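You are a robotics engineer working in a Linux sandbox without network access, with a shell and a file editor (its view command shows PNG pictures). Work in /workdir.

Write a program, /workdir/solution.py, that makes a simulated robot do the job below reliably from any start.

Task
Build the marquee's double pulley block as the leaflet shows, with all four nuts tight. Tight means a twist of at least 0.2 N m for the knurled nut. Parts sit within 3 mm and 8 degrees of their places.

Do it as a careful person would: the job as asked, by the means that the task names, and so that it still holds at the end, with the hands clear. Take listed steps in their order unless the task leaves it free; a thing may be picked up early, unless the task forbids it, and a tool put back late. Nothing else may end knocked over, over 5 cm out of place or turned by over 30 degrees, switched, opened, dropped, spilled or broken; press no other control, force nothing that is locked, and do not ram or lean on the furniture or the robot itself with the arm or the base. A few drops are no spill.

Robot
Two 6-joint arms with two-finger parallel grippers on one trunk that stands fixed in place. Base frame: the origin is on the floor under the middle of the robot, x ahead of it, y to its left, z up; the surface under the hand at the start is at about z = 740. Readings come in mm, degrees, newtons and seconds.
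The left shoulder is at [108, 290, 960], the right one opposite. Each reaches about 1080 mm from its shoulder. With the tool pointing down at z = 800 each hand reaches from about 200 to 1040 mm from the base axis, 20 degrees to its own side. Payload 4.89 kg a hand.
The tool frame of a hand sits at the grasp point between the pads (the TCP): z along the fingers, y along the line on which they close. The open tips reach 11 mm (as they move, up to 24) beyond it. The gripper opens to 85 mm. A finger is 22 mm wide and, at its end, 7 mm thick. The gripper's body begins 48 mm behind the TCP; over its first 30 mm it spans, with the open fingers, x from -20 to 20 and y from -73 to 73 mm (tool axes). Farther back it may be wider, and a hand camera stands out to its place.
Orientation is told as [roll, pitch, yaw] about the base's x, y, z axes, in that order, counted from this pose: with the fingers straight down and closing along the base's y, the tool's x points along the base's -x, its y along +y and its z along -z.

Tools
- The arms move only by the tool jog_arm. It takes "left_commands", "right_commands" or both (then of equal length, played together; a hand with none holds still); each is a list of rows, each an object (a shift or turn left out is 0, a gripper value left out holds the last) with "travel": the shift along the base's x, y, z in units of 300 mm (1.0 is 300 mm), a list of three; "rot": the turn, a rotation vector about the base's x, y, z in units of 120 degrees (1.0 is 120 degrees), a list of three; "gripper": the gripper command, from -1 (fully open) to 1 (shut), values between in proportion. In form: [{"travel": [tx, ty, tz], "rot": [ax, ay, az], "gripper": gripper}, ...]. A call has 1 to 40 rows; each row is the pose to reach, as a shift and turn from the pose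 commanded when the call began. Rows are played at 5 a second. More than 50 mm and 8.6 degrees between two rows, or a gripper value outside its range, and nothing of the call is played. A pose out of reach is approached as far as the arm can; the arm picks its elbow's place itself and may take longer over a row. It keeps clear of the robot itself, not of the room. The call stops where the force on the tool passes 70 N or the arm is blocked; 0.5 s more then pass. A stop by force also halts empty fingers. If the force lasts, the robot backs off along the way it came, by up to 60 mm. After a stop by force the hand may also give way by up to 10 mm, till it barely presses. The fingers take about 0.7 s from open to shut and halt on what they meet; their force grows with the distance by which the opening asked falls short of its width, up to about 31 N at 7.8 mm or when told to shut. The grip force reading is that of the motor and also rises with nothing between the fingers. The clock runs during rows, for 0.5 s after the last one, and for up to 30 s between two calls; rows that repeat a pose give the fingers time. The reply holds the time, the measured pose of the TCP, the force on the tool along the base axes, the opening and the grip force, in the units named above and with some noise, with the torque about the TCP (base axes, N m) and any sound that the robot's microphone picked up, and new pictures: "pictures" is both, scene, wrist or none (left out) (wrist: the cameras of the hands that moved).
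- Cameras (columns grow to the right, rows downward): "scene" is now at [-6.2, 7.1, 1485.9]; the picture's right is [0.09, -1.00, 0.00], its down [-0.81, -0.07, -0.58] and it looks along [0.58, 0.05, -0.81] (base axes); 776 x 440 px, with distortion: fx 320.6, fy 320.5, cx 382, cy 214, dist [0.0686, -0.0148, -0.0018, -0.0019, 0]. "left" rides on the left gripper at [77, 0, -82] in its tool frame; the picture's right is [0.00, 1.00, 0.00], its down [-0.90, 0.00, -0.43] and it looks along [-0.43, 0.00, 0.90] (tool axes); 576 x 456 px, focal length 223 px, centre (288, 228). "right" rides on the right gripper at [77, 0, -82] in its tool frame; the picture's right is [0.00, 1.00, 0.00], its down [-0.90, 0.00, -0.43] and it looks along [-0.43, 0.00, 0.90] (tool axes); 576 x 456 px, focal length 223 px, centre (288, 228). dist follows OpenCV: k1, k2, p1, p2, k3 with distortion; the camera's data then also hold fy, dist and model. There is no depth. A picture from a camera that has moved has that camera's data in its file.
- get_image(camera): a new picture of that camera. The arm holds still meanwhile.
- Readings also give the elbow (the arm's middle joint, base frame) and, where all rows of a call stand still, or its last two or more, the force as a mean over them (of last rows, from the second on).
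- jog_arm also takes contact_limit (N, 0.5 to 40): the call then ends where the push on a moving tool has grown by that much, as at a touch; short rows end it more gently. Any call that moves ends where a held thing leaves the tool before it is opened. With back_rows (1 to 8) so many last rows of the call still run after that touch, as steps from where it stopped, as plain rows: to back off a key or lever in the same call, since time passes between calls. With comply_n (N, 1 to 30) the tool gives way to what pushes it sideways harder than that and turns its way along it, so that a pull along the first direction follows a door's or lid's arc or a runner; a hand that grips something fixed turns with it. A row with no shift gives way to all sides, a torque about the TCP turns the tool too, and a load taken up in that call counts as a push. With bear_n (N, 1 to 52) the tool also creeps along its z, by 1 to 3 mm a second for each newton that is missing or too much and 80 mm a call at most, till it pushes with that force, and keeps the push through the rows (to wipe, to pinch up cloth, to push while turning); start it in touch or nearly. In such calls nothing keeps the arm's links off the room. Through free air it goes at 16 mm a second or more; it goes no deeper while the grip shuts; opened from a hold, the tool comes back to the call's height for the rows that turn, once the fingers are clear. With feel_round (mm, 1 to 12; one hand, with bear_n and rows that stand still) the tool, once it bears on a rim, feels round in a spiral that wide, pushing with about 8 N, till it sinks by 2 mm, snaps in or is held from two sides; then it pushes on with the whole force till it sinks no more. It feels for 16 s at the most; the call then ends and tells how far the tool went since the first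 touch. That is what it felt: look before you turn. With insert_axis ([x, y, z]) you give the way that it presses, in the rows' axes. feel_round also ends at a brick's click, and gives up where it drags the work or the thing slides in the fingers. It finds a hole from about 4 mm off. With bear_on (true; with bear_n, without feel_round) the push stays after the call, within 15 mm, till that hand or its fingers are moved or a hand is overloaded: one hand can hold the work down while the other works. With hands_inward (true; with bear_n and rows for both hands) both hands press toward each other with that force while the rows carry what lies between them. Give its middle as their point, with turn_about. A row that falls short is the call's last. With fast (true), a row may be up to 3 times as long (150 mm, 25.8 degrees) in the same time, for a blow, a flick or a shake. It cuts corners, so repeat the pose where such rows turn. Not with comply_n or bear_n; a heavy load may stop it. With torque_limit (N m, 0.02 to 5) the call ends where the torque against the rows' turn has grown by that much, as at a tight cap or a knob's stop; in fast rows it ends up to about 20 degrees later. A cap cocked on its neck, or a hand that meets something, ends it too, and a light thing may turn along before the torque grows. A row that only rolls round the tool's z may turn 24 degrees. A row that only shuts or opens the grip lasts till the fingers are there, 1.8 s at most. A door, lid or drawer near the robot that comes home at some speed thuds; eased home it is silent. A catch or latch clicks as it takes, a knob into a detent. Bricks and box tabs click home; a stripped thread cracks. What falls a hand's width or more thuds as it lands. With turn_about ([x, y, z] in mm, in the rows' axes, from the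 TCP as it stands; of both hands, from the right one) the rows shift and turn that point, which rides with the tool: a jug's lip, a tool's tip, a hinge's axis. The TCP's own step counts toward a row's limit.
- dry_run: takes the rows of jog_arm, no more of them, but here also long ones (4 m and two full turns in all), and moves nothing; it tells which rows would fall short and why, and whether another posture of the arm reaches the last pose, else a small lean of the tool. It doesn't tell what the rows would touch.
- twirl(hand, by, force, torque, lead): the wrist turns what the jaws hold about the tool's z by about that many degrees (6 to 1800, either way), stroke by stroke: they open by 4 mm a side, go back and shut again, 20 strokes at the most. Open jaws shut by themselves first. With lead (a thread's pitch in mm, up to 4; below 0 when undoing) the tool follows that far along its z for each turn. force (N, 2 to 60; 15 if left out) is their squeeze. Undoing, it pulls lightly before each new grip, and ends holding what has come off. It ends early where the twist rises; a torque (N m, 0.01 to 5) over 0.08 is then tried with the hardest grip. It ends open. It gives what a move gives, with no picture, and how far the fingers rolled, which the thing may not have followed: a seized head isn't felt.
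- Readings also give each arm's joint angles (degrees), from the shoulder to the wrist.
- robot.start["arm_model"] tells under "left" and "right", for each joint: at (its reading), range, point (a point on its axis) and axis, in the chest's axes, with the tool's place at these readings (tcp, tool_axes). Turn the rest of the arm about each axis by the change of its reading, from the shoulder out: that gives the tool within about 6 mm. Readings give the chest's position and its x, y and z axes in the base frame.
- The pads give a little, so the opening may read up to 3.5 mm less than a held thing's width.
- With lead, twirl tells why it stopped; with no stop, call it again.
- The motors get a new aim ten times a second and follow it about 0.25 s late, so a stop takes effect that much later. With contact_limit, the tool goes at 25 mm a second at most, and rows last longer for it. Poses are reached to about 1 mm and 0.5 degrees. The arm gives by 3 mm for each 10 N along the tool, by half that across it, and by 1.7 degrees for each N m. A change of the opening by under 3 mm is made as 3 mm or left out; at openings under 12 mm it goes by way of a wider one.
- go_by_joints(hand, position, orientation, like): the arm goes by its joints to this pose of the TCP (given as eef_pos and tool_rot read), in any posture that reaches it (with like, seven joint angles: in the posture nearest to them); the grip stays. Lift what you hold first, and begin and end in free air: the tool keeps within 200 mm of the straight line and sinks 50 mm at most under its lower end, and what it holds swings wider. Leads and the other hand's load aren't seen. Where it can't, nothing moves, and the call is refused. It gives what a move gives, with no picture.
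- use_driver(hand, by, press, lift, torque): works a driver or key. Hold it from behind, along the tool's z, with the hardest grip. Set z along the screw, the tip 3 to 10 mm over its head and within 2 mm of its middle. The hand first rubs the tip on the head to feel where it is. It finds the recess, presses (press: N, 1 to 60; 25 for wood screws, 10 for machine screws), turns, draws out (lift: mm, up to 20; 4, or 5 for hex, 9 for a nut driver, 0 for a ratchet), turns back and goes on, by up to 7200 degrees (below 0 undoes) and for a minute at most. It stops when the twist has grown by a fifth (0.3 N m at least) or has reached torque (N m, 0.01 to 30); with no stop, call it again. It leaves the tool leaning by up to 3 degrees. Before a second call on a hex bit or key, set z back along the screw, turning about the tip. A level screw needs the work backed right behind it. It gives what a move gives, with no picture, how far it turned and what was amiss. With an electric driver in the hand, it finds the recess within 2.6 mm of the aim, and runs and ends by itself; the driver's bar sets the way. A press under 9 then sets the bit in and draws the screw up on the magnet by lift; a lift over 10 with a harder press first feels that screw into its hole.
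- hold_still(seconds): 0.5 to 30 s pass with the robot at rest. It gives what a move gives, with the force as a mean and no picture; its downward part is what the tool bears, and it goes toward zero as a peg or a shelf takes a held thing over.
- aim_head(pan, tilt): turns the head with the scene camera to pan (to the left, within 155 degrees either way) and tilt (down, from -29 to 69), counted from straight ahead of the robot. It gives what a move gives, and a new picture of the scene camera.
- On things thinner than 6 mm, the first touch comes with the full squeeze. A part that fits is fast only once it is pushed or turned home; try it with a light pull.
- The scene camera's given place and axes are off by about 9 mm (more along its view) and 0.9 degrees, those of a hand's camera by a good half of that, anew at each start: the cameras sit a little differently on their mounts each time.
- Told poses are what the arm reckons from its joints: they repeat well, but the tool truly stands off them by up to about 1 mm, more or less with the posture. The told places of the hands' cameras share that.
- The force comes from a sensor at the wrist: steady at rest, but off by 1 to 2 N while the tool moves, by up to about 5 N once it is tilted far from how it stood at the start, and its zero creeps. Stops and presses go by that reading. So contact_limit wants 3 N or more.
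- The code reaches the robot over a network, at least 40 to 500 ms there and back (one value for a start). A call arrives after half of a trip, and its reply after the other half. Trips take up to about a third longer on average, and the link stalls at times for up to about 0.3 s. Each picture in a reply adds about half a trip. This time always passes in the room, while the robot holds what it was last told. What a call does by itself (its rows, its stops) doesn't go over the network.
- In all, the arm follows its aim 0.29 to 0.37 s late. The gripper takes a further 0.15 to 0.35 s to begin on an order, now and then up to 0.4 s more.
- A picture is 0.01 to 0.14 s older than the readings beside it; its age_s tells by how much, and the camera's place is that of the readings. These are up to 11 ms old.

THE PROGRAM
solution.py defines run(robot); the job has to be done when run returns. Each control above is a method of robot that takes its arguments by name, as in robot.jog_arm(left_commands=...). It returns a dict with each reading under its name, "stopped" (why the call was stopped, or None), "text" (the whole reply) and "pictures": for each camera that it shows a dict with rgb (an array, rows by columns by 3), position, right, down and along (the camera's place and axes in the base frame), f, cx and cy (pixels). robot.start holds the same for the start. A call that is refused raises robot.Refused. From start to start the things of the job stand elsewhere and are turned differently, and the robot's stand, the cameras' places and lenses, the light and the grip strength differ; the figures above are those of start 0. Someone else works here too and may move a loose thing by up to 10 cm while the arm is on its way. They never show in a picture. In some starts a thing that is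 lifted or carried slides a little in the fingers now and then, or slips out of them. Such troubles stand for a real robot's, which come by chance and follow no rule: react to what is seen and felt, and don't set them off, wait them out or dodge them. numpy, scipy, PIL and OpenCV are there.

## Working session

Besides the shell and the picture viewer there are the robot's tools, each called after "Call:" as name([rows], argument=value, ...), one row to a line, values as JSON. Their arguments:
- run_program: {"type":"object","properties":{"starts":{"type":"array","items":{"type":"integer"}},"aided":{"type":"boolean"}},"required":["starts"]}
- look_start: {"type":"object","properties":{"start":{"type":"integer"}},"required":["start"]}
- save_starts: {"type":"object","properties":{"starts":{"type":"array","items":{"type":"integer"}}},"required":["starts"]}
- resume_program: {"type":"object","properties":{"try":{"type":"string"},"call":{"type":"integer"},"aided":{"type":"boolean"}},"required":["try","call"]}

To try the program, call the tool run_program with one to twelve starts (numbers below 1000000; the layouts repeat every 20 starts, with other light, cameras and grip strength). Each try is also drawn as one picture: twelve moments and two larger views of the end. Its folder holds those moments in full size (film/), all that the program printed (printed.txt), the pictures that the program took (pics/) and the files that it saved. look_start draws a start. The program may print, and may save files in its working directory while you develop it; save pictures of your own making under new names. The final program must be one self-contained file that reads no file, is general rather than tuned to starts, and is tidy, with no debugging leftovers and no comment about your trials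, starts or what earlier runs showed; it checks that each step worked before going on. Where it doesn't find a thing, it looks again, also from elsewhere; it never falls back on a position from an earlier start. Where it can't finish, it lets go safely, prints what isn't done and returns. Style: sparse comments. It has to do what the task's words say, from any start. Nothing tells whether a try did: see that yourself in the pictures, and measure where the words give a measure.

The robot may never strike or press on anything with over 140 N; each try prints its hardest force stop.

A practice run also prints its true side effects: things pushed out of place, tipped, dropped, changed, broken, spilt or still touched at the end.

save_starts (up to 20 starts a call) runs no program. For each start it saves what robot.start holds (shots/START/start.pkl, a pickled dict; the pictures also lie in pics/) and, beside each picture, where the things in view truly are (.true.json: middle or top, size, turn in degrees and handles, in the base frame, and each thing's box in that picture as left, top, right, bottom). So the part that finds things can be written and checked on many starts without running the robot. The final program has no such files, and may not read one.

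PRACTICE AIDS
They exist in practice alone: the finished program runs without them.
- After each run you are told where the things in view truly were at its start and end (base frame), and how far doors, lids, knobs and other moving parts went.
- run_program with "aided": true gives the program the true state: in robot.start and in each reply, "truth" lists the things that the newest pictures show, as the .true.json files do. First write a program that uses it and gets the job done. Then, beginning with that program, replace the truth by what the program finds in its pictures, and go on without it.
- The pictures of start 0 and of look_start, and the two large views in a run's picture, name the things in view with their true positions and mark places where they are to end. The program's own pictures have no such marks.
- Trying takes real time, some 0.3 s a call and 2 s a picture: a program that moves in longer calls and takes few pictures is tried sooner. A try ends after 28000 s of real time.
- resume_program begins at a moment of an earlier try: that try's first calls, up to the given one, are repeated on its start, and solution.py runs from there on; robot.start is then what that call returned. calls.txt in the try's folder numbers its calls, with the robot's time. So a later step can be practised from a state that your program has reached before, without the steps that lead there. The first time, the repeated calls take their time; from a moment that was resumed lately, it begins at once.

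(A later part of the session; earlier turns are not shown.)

```bash
cd /workdir && ls && wc -l src/*.py && cat src/a_shapes.py src/b_view.py
```

```text
__pycache__
cal004.pkl
cfg.json
dev.py
dm.py
dm2.py
ed.py
exp.py
exp2.py
exp_bare.py
exp_protocol.py
exp_reach.py
exp_reach2.py
final_v1.py
final_v2.py
geo.py
lg
log.txt
mk.py
mont.py
off.py
pics
rec.py
runs
shots
solution.py
src
src_bak1
src_bak2
src_bak3
src_bak4
src_bak5
src_bak6
st.py
start0
sv.py
t1.py
t10.py
t11.py
t12.py
t2.py
t3.py
t4.py
t5.py
t6.py
t7.py
t8.py
t9.py
ta.py
tb.py
tf.py
tg.py
tn.py
tr.py
tz.py
  272 src/a_shapes.py
  192 src/b_view.py
  182 src/c_find.py
  157 src/d_bench.py
  137 src/e_arm.py
  679 src/f_build.py
 1619 total
"""Builds the double pulley block of the leaflet. Units: mm, degrees, N, N m."""
import copy
from functools import cached_property, lru_cache
from itertools import product

import cv2
import numpy as np
from scipy import fft, ndimage
from scipy.spatial.transform import Rotation

TABLE_Z = 740.0
BOLTS = (-55.0, 0.0, 57.0, 109.0)
BOLT_R, BOLT_TOP = 3.9, 77.0
DOWN = np.diag([-1.0, 1.0, -1.0, 1.0])
CAMERA_AT, WRIST_AT = (77.0, 0.0, -82.0), (0.0, 0.0, -242.0)
OPPONENT = np.array([[0.3, 0.5, 0.2], [1, -1, 0], [0.5, 0.5, -1]], np.float32)


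# ---------------------------------------------------------------- geometry

def frame(at=(0, 0, 0), yaw=0.0, pitch=0.0, roll=0.0):
    pose = np.eye(4)
    pose[:3, :3] = Rotation.from_euler("xyz", [roll, pitch, yaw], degrees=True).as_matrix()
    pose[:3, 3] = at
    return pose


def nudge(step):
    pose = frame(step[:3])
    pose[:3, :3] = Rotation.from_rotvec(step[3:], degrees=True).as_matrix()
    return pose


def as_step(pose):
    return np.r_[pose[:3, 3], Rotation.from_matrix(pose[:3, :3]).as_rotvec(degrees=True)]


def inverse(pose):
    return np.linalg.inv(pose)


def carry(pose, points):
    return np.asarray(points, float) @ pose[:3, :3].T + pose[:3, 3]


def raised(pose, dz):
    return frame((0, 0, dz)) @ pose


def yaw_of(pose):
    return np.degrees(np.arctan2(-pose[0, 1], pose[1, 1]))


def tilt_of(pose):
    return np.degrees(np.arccos(min(1.0, abs(pose[2, 2]))))


def apart(a, b):
    return np.linalg.norm(a[:2, 3] - b[:2, 3])


def wrap(angle):
    return (angle + 180.0) % 360.0 - 180.0


def arc(x, r, z, angles):
    """Edge samples, as rows of a point and its tangent."""
    c, s = np.cos(angles), np.sin(angles)
    return np.c_[x + r * c, r * s, z + 0 * c, -s, c, 0 * c]


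def circle(x, r, z, n):
    return arc(x, r, z, np.arange(n) * 2 * np.pi / n)


def segment(a, b, n):
    a, b = np.array(a, float), np.array(b, float)
    points = a + np.linspace(0.04, 0.96, n)[:, None] * (b - a)
    return np.c_[points, np.tile((b - a) / np.linalg.norm(b - a), (n, 1))]


class Kind:
    """A flat part: the hull of some discs (x, radius) on its x axis, with holes, maybe on a collar (radius, height)."""

    def __init__(self, name, discs, holes, height, collar=None):
        self.name, self.discs, self.holes, self.height = name, np.array(discs, float), holes, height
        self.round, self.collar = len(discs) == 1, collar
        self.radius = self.discs[:, 1].max()
        self.drums = [(collar[0], 0, collar[1])] if collar else []
        self.drums.append((self.radius, collar[1] if collar else 0, height))
        self.turned_over = frame((0, 0, height), roll=180)
        self.span = (abs(self.discs[:, 0]) + self.discs[:, 1]).max()
        outline = [circle(0, self.radius, height, 36)] if self.round else self._outline()
        self.rims = np.vstack(outline + [circle(x, r, height, 24 if self.round else 14) for x, r in holes])

    def _outline(self):
        ends = np.linspace(-1.3, 1.3, 14)
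        parts = [arc(*self.discs[0], self.height, np.pi + ends), arc(*self.discs[-1], self.height, ends)]
        for (xa, ra), (xb, rb) in zip(self.discs, self.discs[1:]):
            c = (ra - rb) / (xb - xa)
            for s in np.sqrt(1 - c * c) * np.array([1, -1]):
                parts.append(segment((xa + ra * c, ra * s, self.height), (xb + rb * c, rb * s, self.height), 20))
        return parts

    def half_width(self, x):
        return np.interp(x, *self.discs.T)

    def outside(self, points):
        """Distance of points in the part's frame from its outline, below 0 within."""
        x = np.clip(points[..., 0], self.discs[0, 0], self.discs[-1, 0])
        return np.hypot(points[..., 0] - x, points[..., 1]) - self.half_width(x)

    def face(self):
        """Points well within the top face."""
        if self.round:
            return circle(0, (self.radius + self.holes[0][1]) / 2, self.height, 24)[:, :3]
        x = np.linspace(self.discs[0, 0] + 12, self.discs[-1, 0], 24)
        return np.c_[x, (self.half_width(x) - 6) * (-1) ** np.arange(24), self.height + 0 * x]


CHEEK_OUTLINE = [(-55, 18), (0, 31), (109, 16)]
BASE = Kind("bolted cheek", CHEEK_OUTLINE, [], 12.0)
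CHEEK = Kind("drilled cheek", CHEEK_OUTLINE, [(x, 4.2) for x in BOLTS], 12.0)
PLATE = Kind("eye plate", [(-95, 20), (0, 31), (109, 16)], [(-95, 11), *zip(BOLTS, (4.4, 8.4, 8.4, 4.4))], 4.0)
SLEEVE = Kind("axle sleeve", [(0, 7.9)], [(0, 4.3)], 36.2)
LARGE = Kind("large sheave", [(0, 28)], [(0, 8.15)], 15.5)
SMALL = Kind("small sheave", [(0, 20)], [(0, 8.15)], 15.5)
SPACER = Kind("spacer", [(0, 9.95)], [(0, 4.3)], 16.7)
NUT = Kind("knurled nut", [(0, 13.1)], [(0, 4.1)], 15.0, collar=(8.0, 5.0))
RINGS = (SLEEVE, LARGE, SMALL, SPACER, NUT)
# the eye plate's rest, in the frame of the plate as it lies on it
REST = (((-65, 99), (-131, 39), (-16, -10)), ((-46, -36), (-131, 39), (-16, 0)), ((70, 80), (-131, 39), (-16, 0)))


class Solid:
    def __init__(self, pose):
        self.pose = pose

    def distance(self, points):
        """Rough distance of points from the solid, below 0 within; depth gives the same in its own frame."""
        return self.depth(carry(inverse(self.pose), points))


class Thing(Solid):
    """A part at a pose; score and share tell how well it fitted its pictures and how much of it showed."""

    def __init__(self, kind, pose, score=0.0):
        super().__init__(pose)
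        self.kind, self.score, self.share = kind, score, 1.0

    def at(self, pose):
        twin = copy.copy(self)
        twin.pose = pose
        return twin

    @property
    def middle(self):
        return carry(self.pose, (self.kind.discs[[0, -1], 0].mean(), 0, self.kind.height / 2))

    def edges(self, eye):
        return self.kind.rims

    def depth(self, p):
        return np.maximum(self.kind.outside(p), np.maximum(-p[..., 2], p[..., 2] - self.kind.height))


class Ring(Thing):
    """A round part with its whole outline, so that it can be told in any attitude."""

    @classmethod
    def around(cls, kind, middle, yaw, tilt):
        return cls(kind, frame(middle, yaw, tilt) @ frame((0, 0, -kind.height / 2)))

    def edges(self, eye):
        kind, steep, rows = self.kind, 0.25 * np.linalg.norm(eye), []
        for r, low, high in kind.drums:
            toward, spread = np.arctan2(eye[1], eye[0]), np.arccos(r / max(r, np.hypot(*eye[:2])))
            sides = arc(0, r, 0, toward + np.array([spread, -spread]))[:2 * (spread > 0), :2]
            rows += [segment((x, y, low), (x, y, high), int((high - low) / 2.5)) for x, y in sides]
            for z, over in ((low, low - eye[2]), (high, eye[2] - high)):
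                if over > steep:
                    rows += [circle(0, r, z, 28)] + [circle(0, kind.holes[0][1], z, 10)] * (z in (0, kind.height))
                elif spread > 0:
                    rows.append(arc(0, r, z, toward + np.linspace(-spread, spread, 14)))
        rows = np.vstack(rows)
        return rows[self.depth(rays(rows[:, :3], eye)[:, :8]).min(1) > -0.3] if kind.collar else rows

    def depth(self, p):
        out, z = np.hypot(p[..., 0], p[..., 1]), p[..., 2]
        return np.min([np.max([out - r, low - z, z - high], 0) for r, low, high in self.kind.drums], 0)


class Block(Thing):
    """The bolted cheek with the parts that sit on it, their poses in its frame."""

    def __init__(self, pose, parts=()):
        super().__init__(BASE, pose)
        self.parts = list(parts)

    def edges(self, eye):
        rows = [BASE.rims] + [part.kind.rims + np.r_[part.pose[:3, 3], 0, 0, 0] for part in self.parts]
        for x in BOLTS:
            toward = np.arctan2(eye[1], eye[0] - x)
            spread = np.arccos(min(1.0, BOLT_R / np.hypot(eye[1], eye[0] - x)))
            for px, py in arc(x, BOLT_R, 0, toward + np.array([spread, -spread]))[:, :2]:
                rows += [segment((px, py, 18), (px, py, 62), 8), segment((px, py, 63), (px, py, 75), 6)]
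            rows.append(arc(x, 3.2, BOLT_TOP, toward + np.pi + np.linspace(-1, 1, 6)))
        rows = np.vstack(rows)
        return rows[self.depth(rays(rows[:, :3], eye)).min(1) > -0.3]

    def depth(self, p):
        bolts = [np.maximum(np.hypot(p[..., 0] - x, p[..., 1]) - BOLT_R, p[..., 2] - BOLT_TOP) for x in BOLTS]
        return np.min([super().depth(p)] + bolts + [part.distance(p) for part in self.parts], 0)


class Boxes(Solid):
    def __init__(self, pose, limits):
        super().__init__(pose)
        self.limits = np.array(limits, float)

    def depth(self, p):
        return np.min([np.maximum(box[:, 0] - p, p - box[:, 1]).max(-1) for box in self.limits], 0)


class Leaflet(Solid):
    """A tent card whose front foot runs along its y axis."""

    def __init__(self, pose, half_width):
        super().__init__(pose)
        self.half_width = half_width

    def depth(self, p):
        return np.max([0.42 * p[..., 2] - 0.91 * p[..., 0], abs(p[..., 1]) - self.half_width, p[..., 2] - 280], 0)


def rays(points, eye):
    ways = (eye - points) / np.linalg.norm(eye - points, axis=1, keepdims=True)
    return points[:, None] + ways[:, None] * np.arange(2.0, 110.0, 2.5)[:, None]


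def tip_reach(width):
    """How far the finger tips stand beyond the TCP at this opening."""
    return np.sqrt(57.15 ** 2 - (width / 2 - 5.5) ** 2) - 32.6


def box_skin(limits, step):
    axes = [np.linspace(low, high, int((high - low) / step) + 2) for low, high in limits]
    grid = np.stack(np.meshgrid(*axes, indexing="ij"), -1)
    skin = np.ones(grid.shape[:3], bool)
    skin[1:-1, 1:-1, :-1] = False
    return grid[skin]


def hand_boxes(width):
    """The fingers, body, camera and wrist at this opening, in the tool frame."""
    y, tip = width / 2, tip_reach(width)
    finger = [((-11, 11), (y, y + 8), (tip - 18, tip)), ((-11, 11), (y, y + 16), (tip - 38, tip - 18)),
              ((-18, 18), (y, y + 30), (-48, tip - 38))]
    return finger + [(x, (-high, -low), z) for x, (low, high), z in finger] + [
        ((-38, 38), (-73, 73), (-110, -48)), ((38, 102), (-25, 25), (-110, -62)), ((-48, 48), (-48, 48), (-280, -110))]


@lru_cache
def hand_points(width):
    return np.vstack([box_skin(box, 6 if box[2][0] > -60 else 18) for box in hand_boxes(width)])


def clearance(tool, width, solids, most):
    points = carry(tool, hand_points(width))
    return min([most] + [s.distance(points).min() for s in solids if s.distance(tool[:3, 3]) < 150 + 3 * tilt_of(tool)])


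# ---------------------------------------------------------------- pictures

class View:
    """A picture of a hand camera. Its pose follows the arm's present camera mount."""

    def __init__(self, arm, picture):
        self.arm, self.tool, self.width = arm, arm.pose.copy(), arm.width
        self.load = arm.held and arm.held.at(arm.pose @ arm.held.pose)
        self.told = frame(carry(self.tool, CAMERA_AT))
        axes = np.array([picture["right"], picture["down"], picture["along"]]).T
        self.told[:3, :3] = Rotation.from_matrix(axes).as_matrix()
        self.f = picture["f"]
        self.centre = np.array([picture["cx"], picture["cy"]]) - 0.5
        self.rgb = cv2.GaussianBlur(np.asarray(picture["rgb"], np.float32), (0, 0), 0.7)
        self.colour = self.rgb @ OPPONENT.T
        self.clear = self._beside_hand()
        r, g, b = self.rgb[self.clear > 0].T
        green = (g > 1.08 * r) & (g > 1.08 * b)
        self.table = np.percentile(np.c_[r, g, b][green], 60, axis=0) if green.sum() > 500 else np.array([85, 120, 85.])

    @property
    def pose(self):
        return self.told @ self.arm.mount

    def project(self, points):
        p = carry(inverse(self.pose), points)
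        return p[..., :2] / np.maximum(p[..., 2:], 1.0) * self.f + self.centre

    def _beside_hand(self):
        clear = np.zeros(self.rgb.shape[:2], np.uint8)
        clear[1:-1, 1:-1] = 1
        y, tip = self.width / 2, tip_reach(self.width)
        pad = [(11, y, tip), (11, y + 8, tip), (11, y, tip - 40), (8, y + 14, tip - 20), (8, y + 14, tip - 40)]
        link = [(14, y + 2, tip - 38), (14, y + 28, tip - 46), (20, 8, -64), (14, 73, -55), (20, y + 2, tip - 46)]
        body = [(10, 0, -48), (10, 73, -48), (40, 0, -80), (40, 73, -80)]
        for corners in (pad, link, body):
            for side in (1, -1):
                points = np.vstack([np.array(corners) * (sx, side, 1) for sx in (1, -1)])
                outline = cv2.convexHull(self.project(carry(self.tool, points)).round().astype(np.int32))
                cv2.fillConvexPoly(clear, outline, 0)
        return cv2.erode(clear, np.ones((5, 5), np.uint8))

    @staticmethod
    def read(image, pixels, how=cv2.INTER_LINEAR):
        grid = np.clip(pixels, -9, 9999).astype(np.float32)
        if grid.ndim == 2:
            return cv2.remap(image, grid[None], None, how)[0]
        return cv2.remap(image, grid, None, how)

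    def shows(self, points):
        return self.read(self.clear, self.project(points), cv2.INTER_NEAREST) > 0

    def tint(self, points):
        """Brightness, redness and blueness at these points, as logarithms over the table's."""
        r, g, b = np.moveaxis(np.log((self.read(self.rgb, self.project(points)) + 4) / (self.table + 4)), -1, 0)
        return np.stack([g, r - g, b - g], -1)

    def edge_field(self, grid):
        plan = self.read(self.colour, self.project(grid))
        return edge_ways(plan) * ndimage.minimum_filter(self.shows(grid), 3)

    @cached_property
    def ways(self):
        return np.pad(edge_ways(self.colour) * self.clear, 60).astype(np.complex64)

    def likeness(self, thing, within=0):
        """How well a thing's edges match the picture, for each shift of up to so many rows and columns."""
        rows = thing.edges(carry(inverse(thing.pose), self.pose[:3, 3]))
        pixels = self.project(carry(thing.pose, rows[:, :3]))
        along = (self.project(carry(thing.pose, rows[:, :3] + 0.1 * rows[:, 3:])) - pixels) @ (1j, 1) + 1e-9
        windows = np.lib.stride_tricks.sliding_window_view(self.ways, (2 * within + 1,) * 2)
        i, j = np.clip(pixels[:, ::-1].round() + 60 - within, 0, np.array(windows.shape[:2]) - 1).astype(int).T
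        return np.tensordot(-(along.conj() / along).astype(np.complex64), windows[i, j], 1).real / len(rows)


def edge_ways(image):
    """Edge directions, as doubled angles of a length up to 1."""
    gx = cv2.Sobel(image, -1, 0, 1, scale=0.125)
    gy = cv2.Sobel(image, -1, 1, 0, scale=0.125)
    floor = 1.0 + 0.025 * cv2.blur(image[..., 0], (5, 5))
    return ((gx + 1j * gy) ** 2).sum(-1) / ((gx * gx + gy * gy).sum(-1) + floor ** 2)


def level_grid(centre, half, z, cell):
    steps = np.arange(-int(half / cell), int(half / cell) + 1) * cell
    x, y = np.meshgrid(centre[0] + steps, centre[1] + steps, indexing="ij")
    return np.stack([x, y, z + 0 * x], -1)


def match(view, kind, centre, reach, foot, yaws=None, most=6):
    """The best matches of a level part's edges within reach of a point, its foot at that height."""
    cell = 0.8 if kind.radius < 15 else 1.2 if kind.round else 3.0
    border = int(kind.span / cell) + 2
    grid = level_grid(centre, reach + border * cell, foot + kind.height, cell)
    size = (fft.next_fast_len(len(grid)),) * 2
    spectrum = fft.fft2(view.edge_field(grid).astype(np.complex64), size)
    if yaws is None:
        yaws = [0.0] if kind.round else np.arange(0.0, 360.0, 4.0)
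    scores = []
    for yaw in yaws:
        spots = (carry(frame(yaw=yaw), kind.rims[:, :3])[:, :2] / cell).round().astype(int)
        ways = -((kind.rims[:, 3] + 1j * kind.rims[:, 4]) * np.exp(1j * np.radians(yaw))) ** 2
        template = np.zeros(size, np.complex64)
        np.add.at(template, tuple(spots.T), ways / len(ways))
        score = fft.ifft2(spectrum * fft.fft2(template).conj()).real
        scores.append(score[border:len(grid) - border, border:len(grid) - border])
    best, turn = np.max(scores, 0), np.argmax(scores, 0)
    peaks = np.argwhere((best == ndimage.maximum_filter(best, int(2 * kind.radius / cell))) & (best > 0.2))
    peaks = sorted(map(tuple, peaks), key=lambda p: -best[p])[:most]
    return [Thing(kind, frame((*grid[i + border, j + border, :2], foot), yaws[turn[i, j]]), best[i, j])
            for i, j in peaks]


class Trace:
    """The edges of a thing as measured in one view, sought within some pixels of where they should be."""

    def __init__(self, view, thing, within, others=()):
        self.view, self.thing, self.within = view, thing, within
        eye = view.pose[:3, 3]
        rows = thing.edges(carry(inverse(thing.pose), eye))
        points, tangents = carry(thing.pose, rows[:, :3]), rows[:, 3:] @ thing.pose[:3, :3].T
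        shown = view.shows(points)
        if view.load and thing.kind is not view.load.kind:
            others = [*others, view.load]
        for other in others:
            shown &= other.distance(rays(points, eye)).min(1) > -0.3
        self.share = shown.mean()
        if not shown.any():
            shown[0] = True
        points, tangents = points[shown], tangents[shown]
        pixels = view.project(points)
        along = view.project(points + 0.1 * tangents) - pixels
        along /= np.linalg.norm(along, axis=1, keepdims=True) + 1e-9
        self.normals = np.c_[-along[:, 1], along[:, 0]]
        steps = np.arange(-within - 1, within + 1.01, 0.5)
        line = pixels[:, None] + steps[:, None] * self.normals[:, None]
        profile = sum(view.read(view.colour, line + k * along[:, None], cv2.INTER_CUBIC) for k in (-0.7, 0, 0.7)) / 3
        slope = np.linalg.norm(profile[:, 2:] - profile[:, :-2], axis=2)
        steps, middle = steps[2:-2], slope[:, 1:-1]
        peaks = middle * ((middle >= slope[:, :-2]) & (middle > slope[:, 2:]))
        i, k = np.arange(len(points)), (np.sqrt(peaks) * np.exp(-0.6 * (steps / within) ** 2)).argmax(1)
        a, b, c = slope[i, k], slope[i, k + 1], slope[i, k + 2]
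        offset = steps[k] + np.clip(0.25 * (a - c) / np.minimum(a - 2 * b + c, -1e-6), -0.5, 0.5)
        floor = 1.0 + 0.02 * abs(profile[..., 0]).mean(1)
        self.weights = np.clip(peaks[i, k] / floor / 2 - 0.5, 0, 1) * (self.share > 0)
        self.found = pixels + offset[:, None] * self.normals
        self.points = carry(inverse(thing.pose), points)

    def misses(self):
        return ((self.found - self.view.project(carry(self.thing.pose, self.points))) * self.normals).sum(1)

    def quality(self):
        return np.mean((abs(self.misses()) < 0.9) & (self.weights > 0.1))

    def slopes(self):
        """How the edges shift in the picture with a nudge of the thing, and with one of the camera."""
        to_camera = inverse(self.view.pose) @ self.thing.pose
        p = carry(to_camera, self.points)
        depth = np.maximum(p[:, 2:], 1.0)
        g = np.c_[self.normals, -(self.normals * p[:, :2] / depth).sum(1)] * self.view.f / depth
        h = g @ to_camera[:3, :3]
        return np.c_[h, np.radians(np.cross(self.points, h))], -np.c_[g, np.radians(np.cross(p, g))]

    def trust(self, misses):
        return self.weights / (1 + (4 * misses / self.within) ** 2) / (0.4 * self.within) ** 2


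LYING = (30, 30, 0.5, 0.05, 0.05, 20)
STANDING = (30, 30, 0.05, 0.01, 0.01, 0.01)
LOOSE = (30, 30, 20, 15, 15, 20)
WIDE = (7, 5, 4, 3, 2, 1.5, 1.5)
NARROW = (2, 1.5, 1.5)


def refine(thing, views, freedom, others=(), ranges=(4, 3, 2, 1.5, 1.5)):
    """A copy of the thing fitted to the edges; freedom is the spread allowed along and about its axes."""
    fitted = thing.at(thing.pose)
    stiffness = 1 / np.square(np.array(freedom, float))
    for within in ranges:
        traces = [Trace(view, fitted, within, others) for view in views]
        for _ in range(2):
            lhs, rhs = np.diag(stiffness), -stiffness * as_step(inverse(thing.pose) @ fitted.pose)
            for trace in traces:
                misses, slopes = trace.misses(), trace.slopes()[0]
                weighted = slopes.T * trace.trust(misses)
                lhs, rhs = lhs + weighted @ slopes, rhs + weighted @ misses
            fitted.pose = fitted.pose @ nudge(np.linalg.solve(lhs, rhs))
    fitted.share = max(trace.share for trace in traces)
    fitted.score = np.average([t.quality() for t in traces], weights=[t.share + 1e-6 for t in traces])
    return fitted
```

```bash
cd /workdir && cat src/c_find.py src/d_bench.py
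```

```text
# ---------------------------------------------------------------- finding things

def coloured_like(view, thing):
    points = carry(thing.pose, thing.kind.face())
    points = points[view.shows(points)]
    if len(points) < 6:
        return False
    bright, red, blue = view.tint(points).T
    grey = (red > 0.08) & (red < 0.45) & (blue > -0.02)
    wood = (red > 0.42) & (red < 0.85) & (blue > -0.45) & (blue < 0.1)
    fits = {SLEEVE: grey & (bright > -0.4), SPACER: grey & (bright < -0.08), LARGE: grey & (bright > -0.15),
            SMALL: (red > 0.62) & (blue > -0.1), PLATE: grey, BASE: wood, CHEEK: wood,
            NUT: (red > 0.12) & (red < 0.8) & (blue < -0.3 + 1.6 * np.maximum(bright, 0))}
    return fits[thing.kind].mean() > 0.65


def has_hole(view, ring):
    face = np.median(view.tint(carry(ring.pose, ring.kind.face())), 0)
    change = view.tint(carry(ring.pose, [[0, 0, ring.kind.height]]))[0] - face
    return change[0] < -0.3 or change[1] < -0.1


def covers(view, thing, ring):
    """Whether the ring's middle shows where the other thing does."""
    top, eye = carry(ring.pose, (0, 0, ring.kind.height)), view.pose[:3, 3]
    ray = top + np.arange(-60.0, 100.0, 1.5)[:, None] * (eye - top) / np.linalg.norm(eye - top)
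    return thing.distance(ray).min() < 0.5


def seek(view, kind, centre, reach, foot, yaws=None, most=6):
    """The parts of one kind that a view shows near a point, best first."""
    found = []
    for rough in match(view, kind, centre, reach, foot, yaws, most):
        if rough.score < (0.5 if kind.round else 0.35) or not coloured_like(view, rough):
            continue
        if kind.round:
            thing = refine(rough, [view], STANDING, ranges=NARROW)
            good = has_hole(view, thing) and thing.score > 0.3 and thing.score + rough.score > 1.3
        else:
            start, freedom = (Block(rough.pose), (30, 30, 8, 0.5, 0.5, 20)) if kind is BASE else (rough, LOOSE)
            thing = refine(start, [view], freedom, ranges=WIDE)
            good = thing.score > 0.7 and thing.share > 0.5
        if good:
            thing.score = (thing.score + rough.score) / 2 if kind.round else thing.score
            found.append(thing)
    return sorted(found, key=lambda t: -t.score)


def spot_all(view):
    eye, table = view.pose[:3, 3], view.arm.table
    reach = 1.15 * (eye[2] - table)
    centre = eye[:2] + 0.6 * reach * view.pose[:2, 2]
    found = [t for kind in (BASE, CHEEK, PLATE) + RINGS
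             for t in seek(view, kind, centre, reach, table + 10 * (kind is PLATE), most=14 if kind.round else 4)]
    kept = []
    for thing in sorted(found, key=lambda t: -t.score - 0.01 * t.kind.radius - (not t.kind.round) - (t.kind is BASE)):
        if not any(covers(view, other, thing) for other in kept):
            kept.append(thing)
    return kept


def rest_height(kind, tilt):
    """The height of a tilted ring's middle over its lowest point."""
    sine, cosine = np.sin(np.radians(tilt)), np.cos(np.radians(tilt))
    return max(r * sine + (kind.height / 2 - z) * cosine for r, *ends in kind.drums for z in ends)


def guess_rings(view, kind, point, feet):
    """The best guesses from one view at a ring that lies near a point in any attitude."""
    guesses, within = [], 22
    attitudes = [(0, [0]), (18, range(0, 360, 45)), (36, range(0, 360, 30)), (60, range(0, 360, 24)),
                 (90, range(0, 180, 10))]
    if kind.collar:
        attitudes += [(180 - tilt, np.add(yaws, 180)) for tilt, yaws in attitudes]
    for tilt, yaws in attitudes:
        for yaw, foot in product(yaws, feet):
            ring = Ring.around(kind, (*point[:2], view.arm.table + foot + rest_height(kind, tilt)), yaw, tilt)
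            scores = view.likeness(ring, within)
            shift = np.array(np.unravel_index(scores.argmax(), scores.shape))[::-1] - within
            scale = carry(inverse(view.pose), ring.middle)[2] / view.f
            guesses.append(Ring(kind, frame(view.pose[:3, :2] @ shift * scale) @ ring.pose, scores.max()))
    return sorted(guesses, key=lambda ring: -ring.score)[:6]


def settle(ring, views, solids):
    """Fits a guess to the views and lays it squarely on its end or side where it nearly lies so."""
    kind, table = ring.kind, views[0].arm.table
    ring = refine(ring, views, (5, 5, 5, 10, 10, 0.01), solids, (3, 2, 1.5, 1.5))
    axis = ring.pose[:3, 2] * (1 if kind.collar else np.copysign(1, ring.pose[2, 2]))
    middle, tilt = ring.middle, np.degrees(np.arccos(np.clip(axis[2], -1, 1)))
    for square, slack in ((0, 14 if kind.collar else 5), (90, 14), (180, 14)):
        if abs(tilt - square) < slack and abs(middle[2] - table - rest_height(kind, square)) < 2.5:
            tilt, middle[2] = square, table + rest_height(kind, square)
    ring.pose = Ring.around(kind, middle, np.degrees(np.arctan2(axis[1], axis[0])), tilt).pose
    sunk = middle[2] - rest_height(kind, tilt) < table - 2.5 or any(s.distance(middle) < 4 for s in solids)
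    ring.score *= not sunk and ring.share > 0.6
    return ring


def hunt(views, kind, points, feet, solids):
    """The ring near one of the points, its lowest point at about one of these heights, that fits all views best."""
    guesses = []
    for view in views:
        own = [ring for point in points for ring in guess_rings(view, kind, point, feet)]
        own = [ring for ring in own if all(s.distance(ring.middle) > 0 for s in solids)]
        for ring in sorted(own, key=lambda r: -r.score)[:20]:
            ray = (ring.middle - view.pose[:3, 3]) / np.linalg.norm(ring.middle - view.pose[:3, 3])
            slid = [ring.at(frame(depth * ray) @ ring.pose) for depth in range(-10, 11, 2)]
            for each in slid:
                each.score = np.mean([other.likeness(each) for other in views])
            guesses.append(max(slid, key=lambda r: r.score))
    guesses = sorted(guesses, key=lambda r: -r.score)[:8]
    if kind.collar:
        guesses += [ring.at(ring.pose @ raised(kind.turned_over, kind.collar[1])) for ring in guesses]
    fits = [settle(ring, views, [s for s in solids if s.distance(ring.middle) < 70]) for ring in guesses]
    return max(fits, key=lambda r: r.score and r.score + np.mean([view.likeness(r) for view in views]), default=None)


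def hunt_flat(views, kind, point, feet):
    found = [thing for view, foot in product(views, feet)
             for thing in seek(view, kind, point, 130, view.arm.table + foot, most=2)]
    return max((refine(thing, views, LOOSE) for thing in found), key=lambda t: t.score, default=None)


def gather(sightings, within):
    """Groups (view, thing) pairs that are of the same part."""
    groups = []
    for view, thing in sorted(sightings, key=lambda s: -s[1].score):
        near = [g for g in groups if g[0][1].kind is thing.kind and apart(g[0][1].pose, thing.pose) < within]
        if near:
            min(near, key=lambda g: apart(g[0][1].pose, thing.pose)).append((view, thing))
        else:
            groups.append([(view, thing)])
    return groups


def calibrate(arm, views, sightings):
    """Fits the camera's mount, the table's height and the parts' places to all the views at once."""
    groups = [g for g in gather(sightings, 24) if len(g) > 1]
    things = [copy.copy(g[0][1]) for g in groups]
    traces = [[Trace(view, seen, 1.5) for view, seen in g] for g in groups]
    for thing, own in zip(things, traces):
        for trace in own:
            trace.thing = thing
    first = 7 + 3 * len(views)
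    size = first + 6 * len(things)
    shifts = np.zeros(3 * len(views))
    steadiness = np.repeat([16.0 if tilt_of(view.tool) < 3 else 2.0 for view in views], 3)
    for within in (60, 30, 12, 6, 3, 2, 1.5, 1.5, 1.5):
        if within <= 3:
            traces = [[Trace(t.view, t.thing, within) for t in own] for own in traces]
        lhs, rhs = np.eye(size) * 1e-2, np.zeros(size)

        def add(columns, slopes, misses, weights):
            lhs[np.ix_(columns, columns)] += (slopes.T * weights) @ slopes
            rhs[columns] += (slopes.T * weights) @ misses

        add(np.arange(7), np.eye(7), -np.r_[as_step(arm.mount), arm.table - TABLE_Z], [0.04] * 3 + [2] * 4)
        add(np.r_[7:first], np.eye(len(shifts)), -shifts, steadiness)
        for i, (thing, own) in enumerate(zip(things, traces)):
            at = first + 6 * i
            for trace in own:
                misses, (by_thing, by_camera) = trace.misses(), trace.slopes()
                j = 7 + 3 * views.index(trace.view)
                add(np.r_[at:at + 6, 0:6, j:j + 3], np.c_[by_thing, by_camera, by_camera[:, :3]], misses,
                    0.2 * trace.trust(misses))
            if thing.kind.round or thing.kind is BASE:
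                add([at + 2, 6], np.array([[1.0, -1.0]]), [arm.table - thing.pose[2, 3]], 10.0)
                add(np.r_[at + 3:at + 6], np.eye(3), [-np.degrees(thing.pose[2, 1]), np.degrees(thing.pose[2, 0]), 0],
                    [400, 400, 1e4 * thing.kind.round])
        step = np.linalg.solve(lhs, rhs)
        arm.mount, arm.table = arm.mount @ nudge(step[:6]), arm.table + step[6]
        shifts += step[7:first]
        for view, change in zip(views, step[7:first].reshape(-1, 3)):
            view.told = view.told @ frame(change)
        for thing, change in zip(things, step[first:].reshape(-1, 6)):
            thing.pose = thing.pose @ nudge(change)
    for thing, own in zip(things, traces):
        thing.score = sum(trace.quality() > 0.7 for trace in own)
    return [thing for thing in things if thing.score >= 2]


# ---------------------------------------------------------------- the table and what is on it

def is_bare(tint):
    return (abs(tint[..., 1]) < 0.11) & (abs(tint[..., 2] + 0.03) < 0.14)


def is_gone(view, thing):
    points = carry(thing.pose, thing.kind.face())
    return not isinstance(thing, Ring) and np.mean(view.shows(points) & is_bare(view.tint(points))) > 0.75


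class Floor:
    """A map of where the table has been seen bare."""
    CELL = 4.0

    def __init__(self):
        self.grid = level_grid((600, 0), 800, TABLE_Z, self.CELL)[70:-70]
        self.bare = np.zeros(self.grid.shape[:2], bool)
        self.white = self.bare.copy()

    def add(self, view):
        eye = view.pose[:3, 3]
        steep = np.linalg.norm(self.grid[..., :2] - eye[:2], axis=-1) < 1.7 * (eye[2] - TABLE_Z)
        shown, tint = steep & view.shows(self.grid), view.tint(self.grid)
        self.bare |= ndimage.binary_opening(shown & is_bare(tint))
        self.white |= shown & (tint[..., 0] > -0.1) & (abs(tint[..., 1] - 0.28) < 0.17) & (tint[..., 2] > 0.05)

    def lookup(self, layer, points):
        cells = (points - self.grid[0, 0])[..., :2] / self.CELL
        return ndimage.map_coordinates(layer, np.moveaxis(cells, -1, 0), order=0)

    def leaflet(self):
        """The leaflet, from the longest straight border of bare table with white beyond it; or None."""
        card = self.white & ~self.bare
        border = self.grid[:-2][self.bare[:-2] & (card[1:-1] | card[2:])]
        best = (0, 0.0, None)
        for yaw in np.arange(-60.0, 60.0, 0.5):
            turned = carry(frame(yaw=-yaw), border)
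            counts, limits = np.histogram(turned[:, 0], np.arange(0.0, 1300.0, 2.0))
            counts = np.convolve(counts, np.ones(5), "same")
            if counts.max() > best[0]:
                best = (counts.max(), yaw, turned[abs(turned[:, 0] - limits[counts.argmax()] - 1) < 6])
        count, yaw, foot = best
        if count < 60:
            return None
        low, high = foot[:, 1].min(), foot[:, 1].max()
        unseen = max(0.0, 420 - (high - low))
        pose = frame(yaw=yaw) @ frame((foot[:, 0].mean() + 3, (low + high) / 2, TABLE_Z))
        return Leaflet(pose, (high - low) / 2 + unseen + 5)

    def free_places(self, kind, solids, wish, yaws, margin):
        """Poses for a part with a margin of free table round it, the nearest to a point first."""
        free = ndimage.binary_fill_holes(self.bare)
        for solid in solids:
            for height in (3, 18):
                free &= solid.distance(self.grid + (0, 0, height)) > 1
        room = ndimage.distance_transform_edt(np.pad(free, 1))[1:-1, 1:-1] * self.CELL
        spots = self.grid[::4, ::4][room[::4, ::4] > kind.radius + margin]
        spine = np.linspace(kind.discs[0, 0], kind.discs[-1, 0], 8)
        for at in spots[np.argsort(np.linalg.norm(spots[:, :2] - wish[:2], axis=1))]:
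            for yaw in yaws:
                points = carry(frame(at, yaw), np.outer(spine, (1, 0, 0)))
                if (self.lookup(room, points) > kind.half_width(spine) + margin).all():
                    yield frame(at, yaw)


class Bench:
    """What is known to stand on the table."""

    def __init__(self):
        self.floor, self.loose = Floor(), []
        self.block = self.rack = self.leaflet = None

    def solids(self, but=None):
        return [s for s in [self.block, self.rack, self.leaflet] + self.loose if s and s is not but]

    def all_of(self, kind):
        return [thing for thing in self.loose + [self.block] if thing and thing.kind is kind]

    def tops(self):
        """For each thing that a fallen part may lie on: points spread over it, and heights over the table."""
        heights = np.arange(4, BOLT_TOP, 14)
        for solid in self.solids(but=self.leaflet):
            grid = level_grid(solid.pose[:2, 3], 180, TABLE_Z, 30).reshape(-1, 3)
            within = np.array([solid.distance(grid + (0, 0, height)) < 4 for height in heights])
            if within.any(0).sum() > 1:
                yield grid[within.any(0)], heights[within.any(1)]

    def forget(self, thing):
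        self.loose = [other for other in self.loose if other is not thing]

    def enter(self, seen, view=None):
        middle = carry(seen.pose, (0, 0, seen.kind.height / 2))
        if self.leaflet and self.leaflet.distance(middle) < 0:
            return
        if seen.kind is BASE:
            self.block = self.block or seen
            return
        if self.block and not seen.kind.round and apart(self.block.pose, seen.pose) < 45:
            return
        same = [t for t in self.all_of(seen.kind) if not seen.kind.round or apart(t.pose, seen.pose) < 15]
        if same:
            same[0].pose = same[0].pose if isinstance(same[0], Ring) else seen.pose
        elif not seen.kind.round or not any(covers(view, s, seen) if view else s.distance(middle) < 0
                                            for s in self.solids()):
            self.loose.append(seen)
        if seen.kind is PLATE and not self.rack and seen.pose[2, 3] > TABLE_Z + 8:
            self.rack = Boxes(frame((*seen.pose[:2, 3], TABLE_Z + 16), yaw_of(seen.pose)), REST)

    def update(self, view):
        self.floor.add(view)
        self.loose = [thing for thing in self.loose if not is_gone(view, thing)]
        for seen in spot_all(view):
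            if not any(covers(view, other, seen) for other in (self.block, view.load) if other):
                self.enter(seen, view)

    def strangers(self, view):
        """Places on the table where a view shows something that isn't known."""
        self.floor.add(view)
        eye = view.pose[:3, 3]
        grid = level_grid(eye, 1.2 * (eye[2] - TABLE_Z), TABLE_Z, 2.5)
        table = ndimage.binary_erosion(ndimage.binary_fill_holes(self.floor.bare), iterations=2)
        odd = view.shows(grid) & ~is_bare(view.tint(grid)) & (self.floor.lookup(table, grid) > 0)
        for solid in self.solids():
            near = odd & (solid.distance(grid) < (150 if solid is self.block else 70))
            lines = grid[near, None] + np.linspace(0, 0.4, 60)[:, None] * (eye - grid[near, None])
            odd[near] = solid.distance(lines).min(1) > 3
        labels, count = ndimage.label(ndimage.binary_opening(odd, np.ones((2, 2))))
        patches = [grid[labels == i + 1] for i in range(count)]
        return [patch.mean(0) + 0.04 * (eye - patch.mean(0)) for patch in patches if len(patch) > 11]

    def locate_block(self, views, maybe=None):
        """Fits the block to the views, seeking it afresh if it has been moved. Tells whether it was found.

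        maybe is a part that may already be on it."""
        table, stacks = views[0].arm.table, [self.block.parts]
        if maybe and not maybe.kind.round:
            stacks.insert(0, self.block.parts + [maybe])

        def guesses():
            for parts in stacks:
                yield self.block.pose, parts
            for parts in stacks:
                top = [p for p in [Thing(BASE, np.eye(4))] + parts if not p.kind.round][-1]
                for rough in match(views[0], top.kind, self.block.pose[:2, 3], 150, table + top.pose[2, 3], most=3):
                    yield rough.pose, parts

        for guess, parts in guesses():
            fit = refine(Block(frame((*guess[:2, 3], table), yaw_of(guess)), parts), views, LYING, ranges=WIDE)
            log("block", fit.pose[:3, 3], yaw_of(fit.pose), "q", fit.score, fit.share)  # DEV
            unmoved = np.linalg.norm(as_step(inverse(self.block.pose) @ fit.pose)) < 2.5
            if fit.score > (0.5 if unmoved else 0.6) and fit.share > 0.25:
                self.block.pose = fit.pose
                return True
        return False
```

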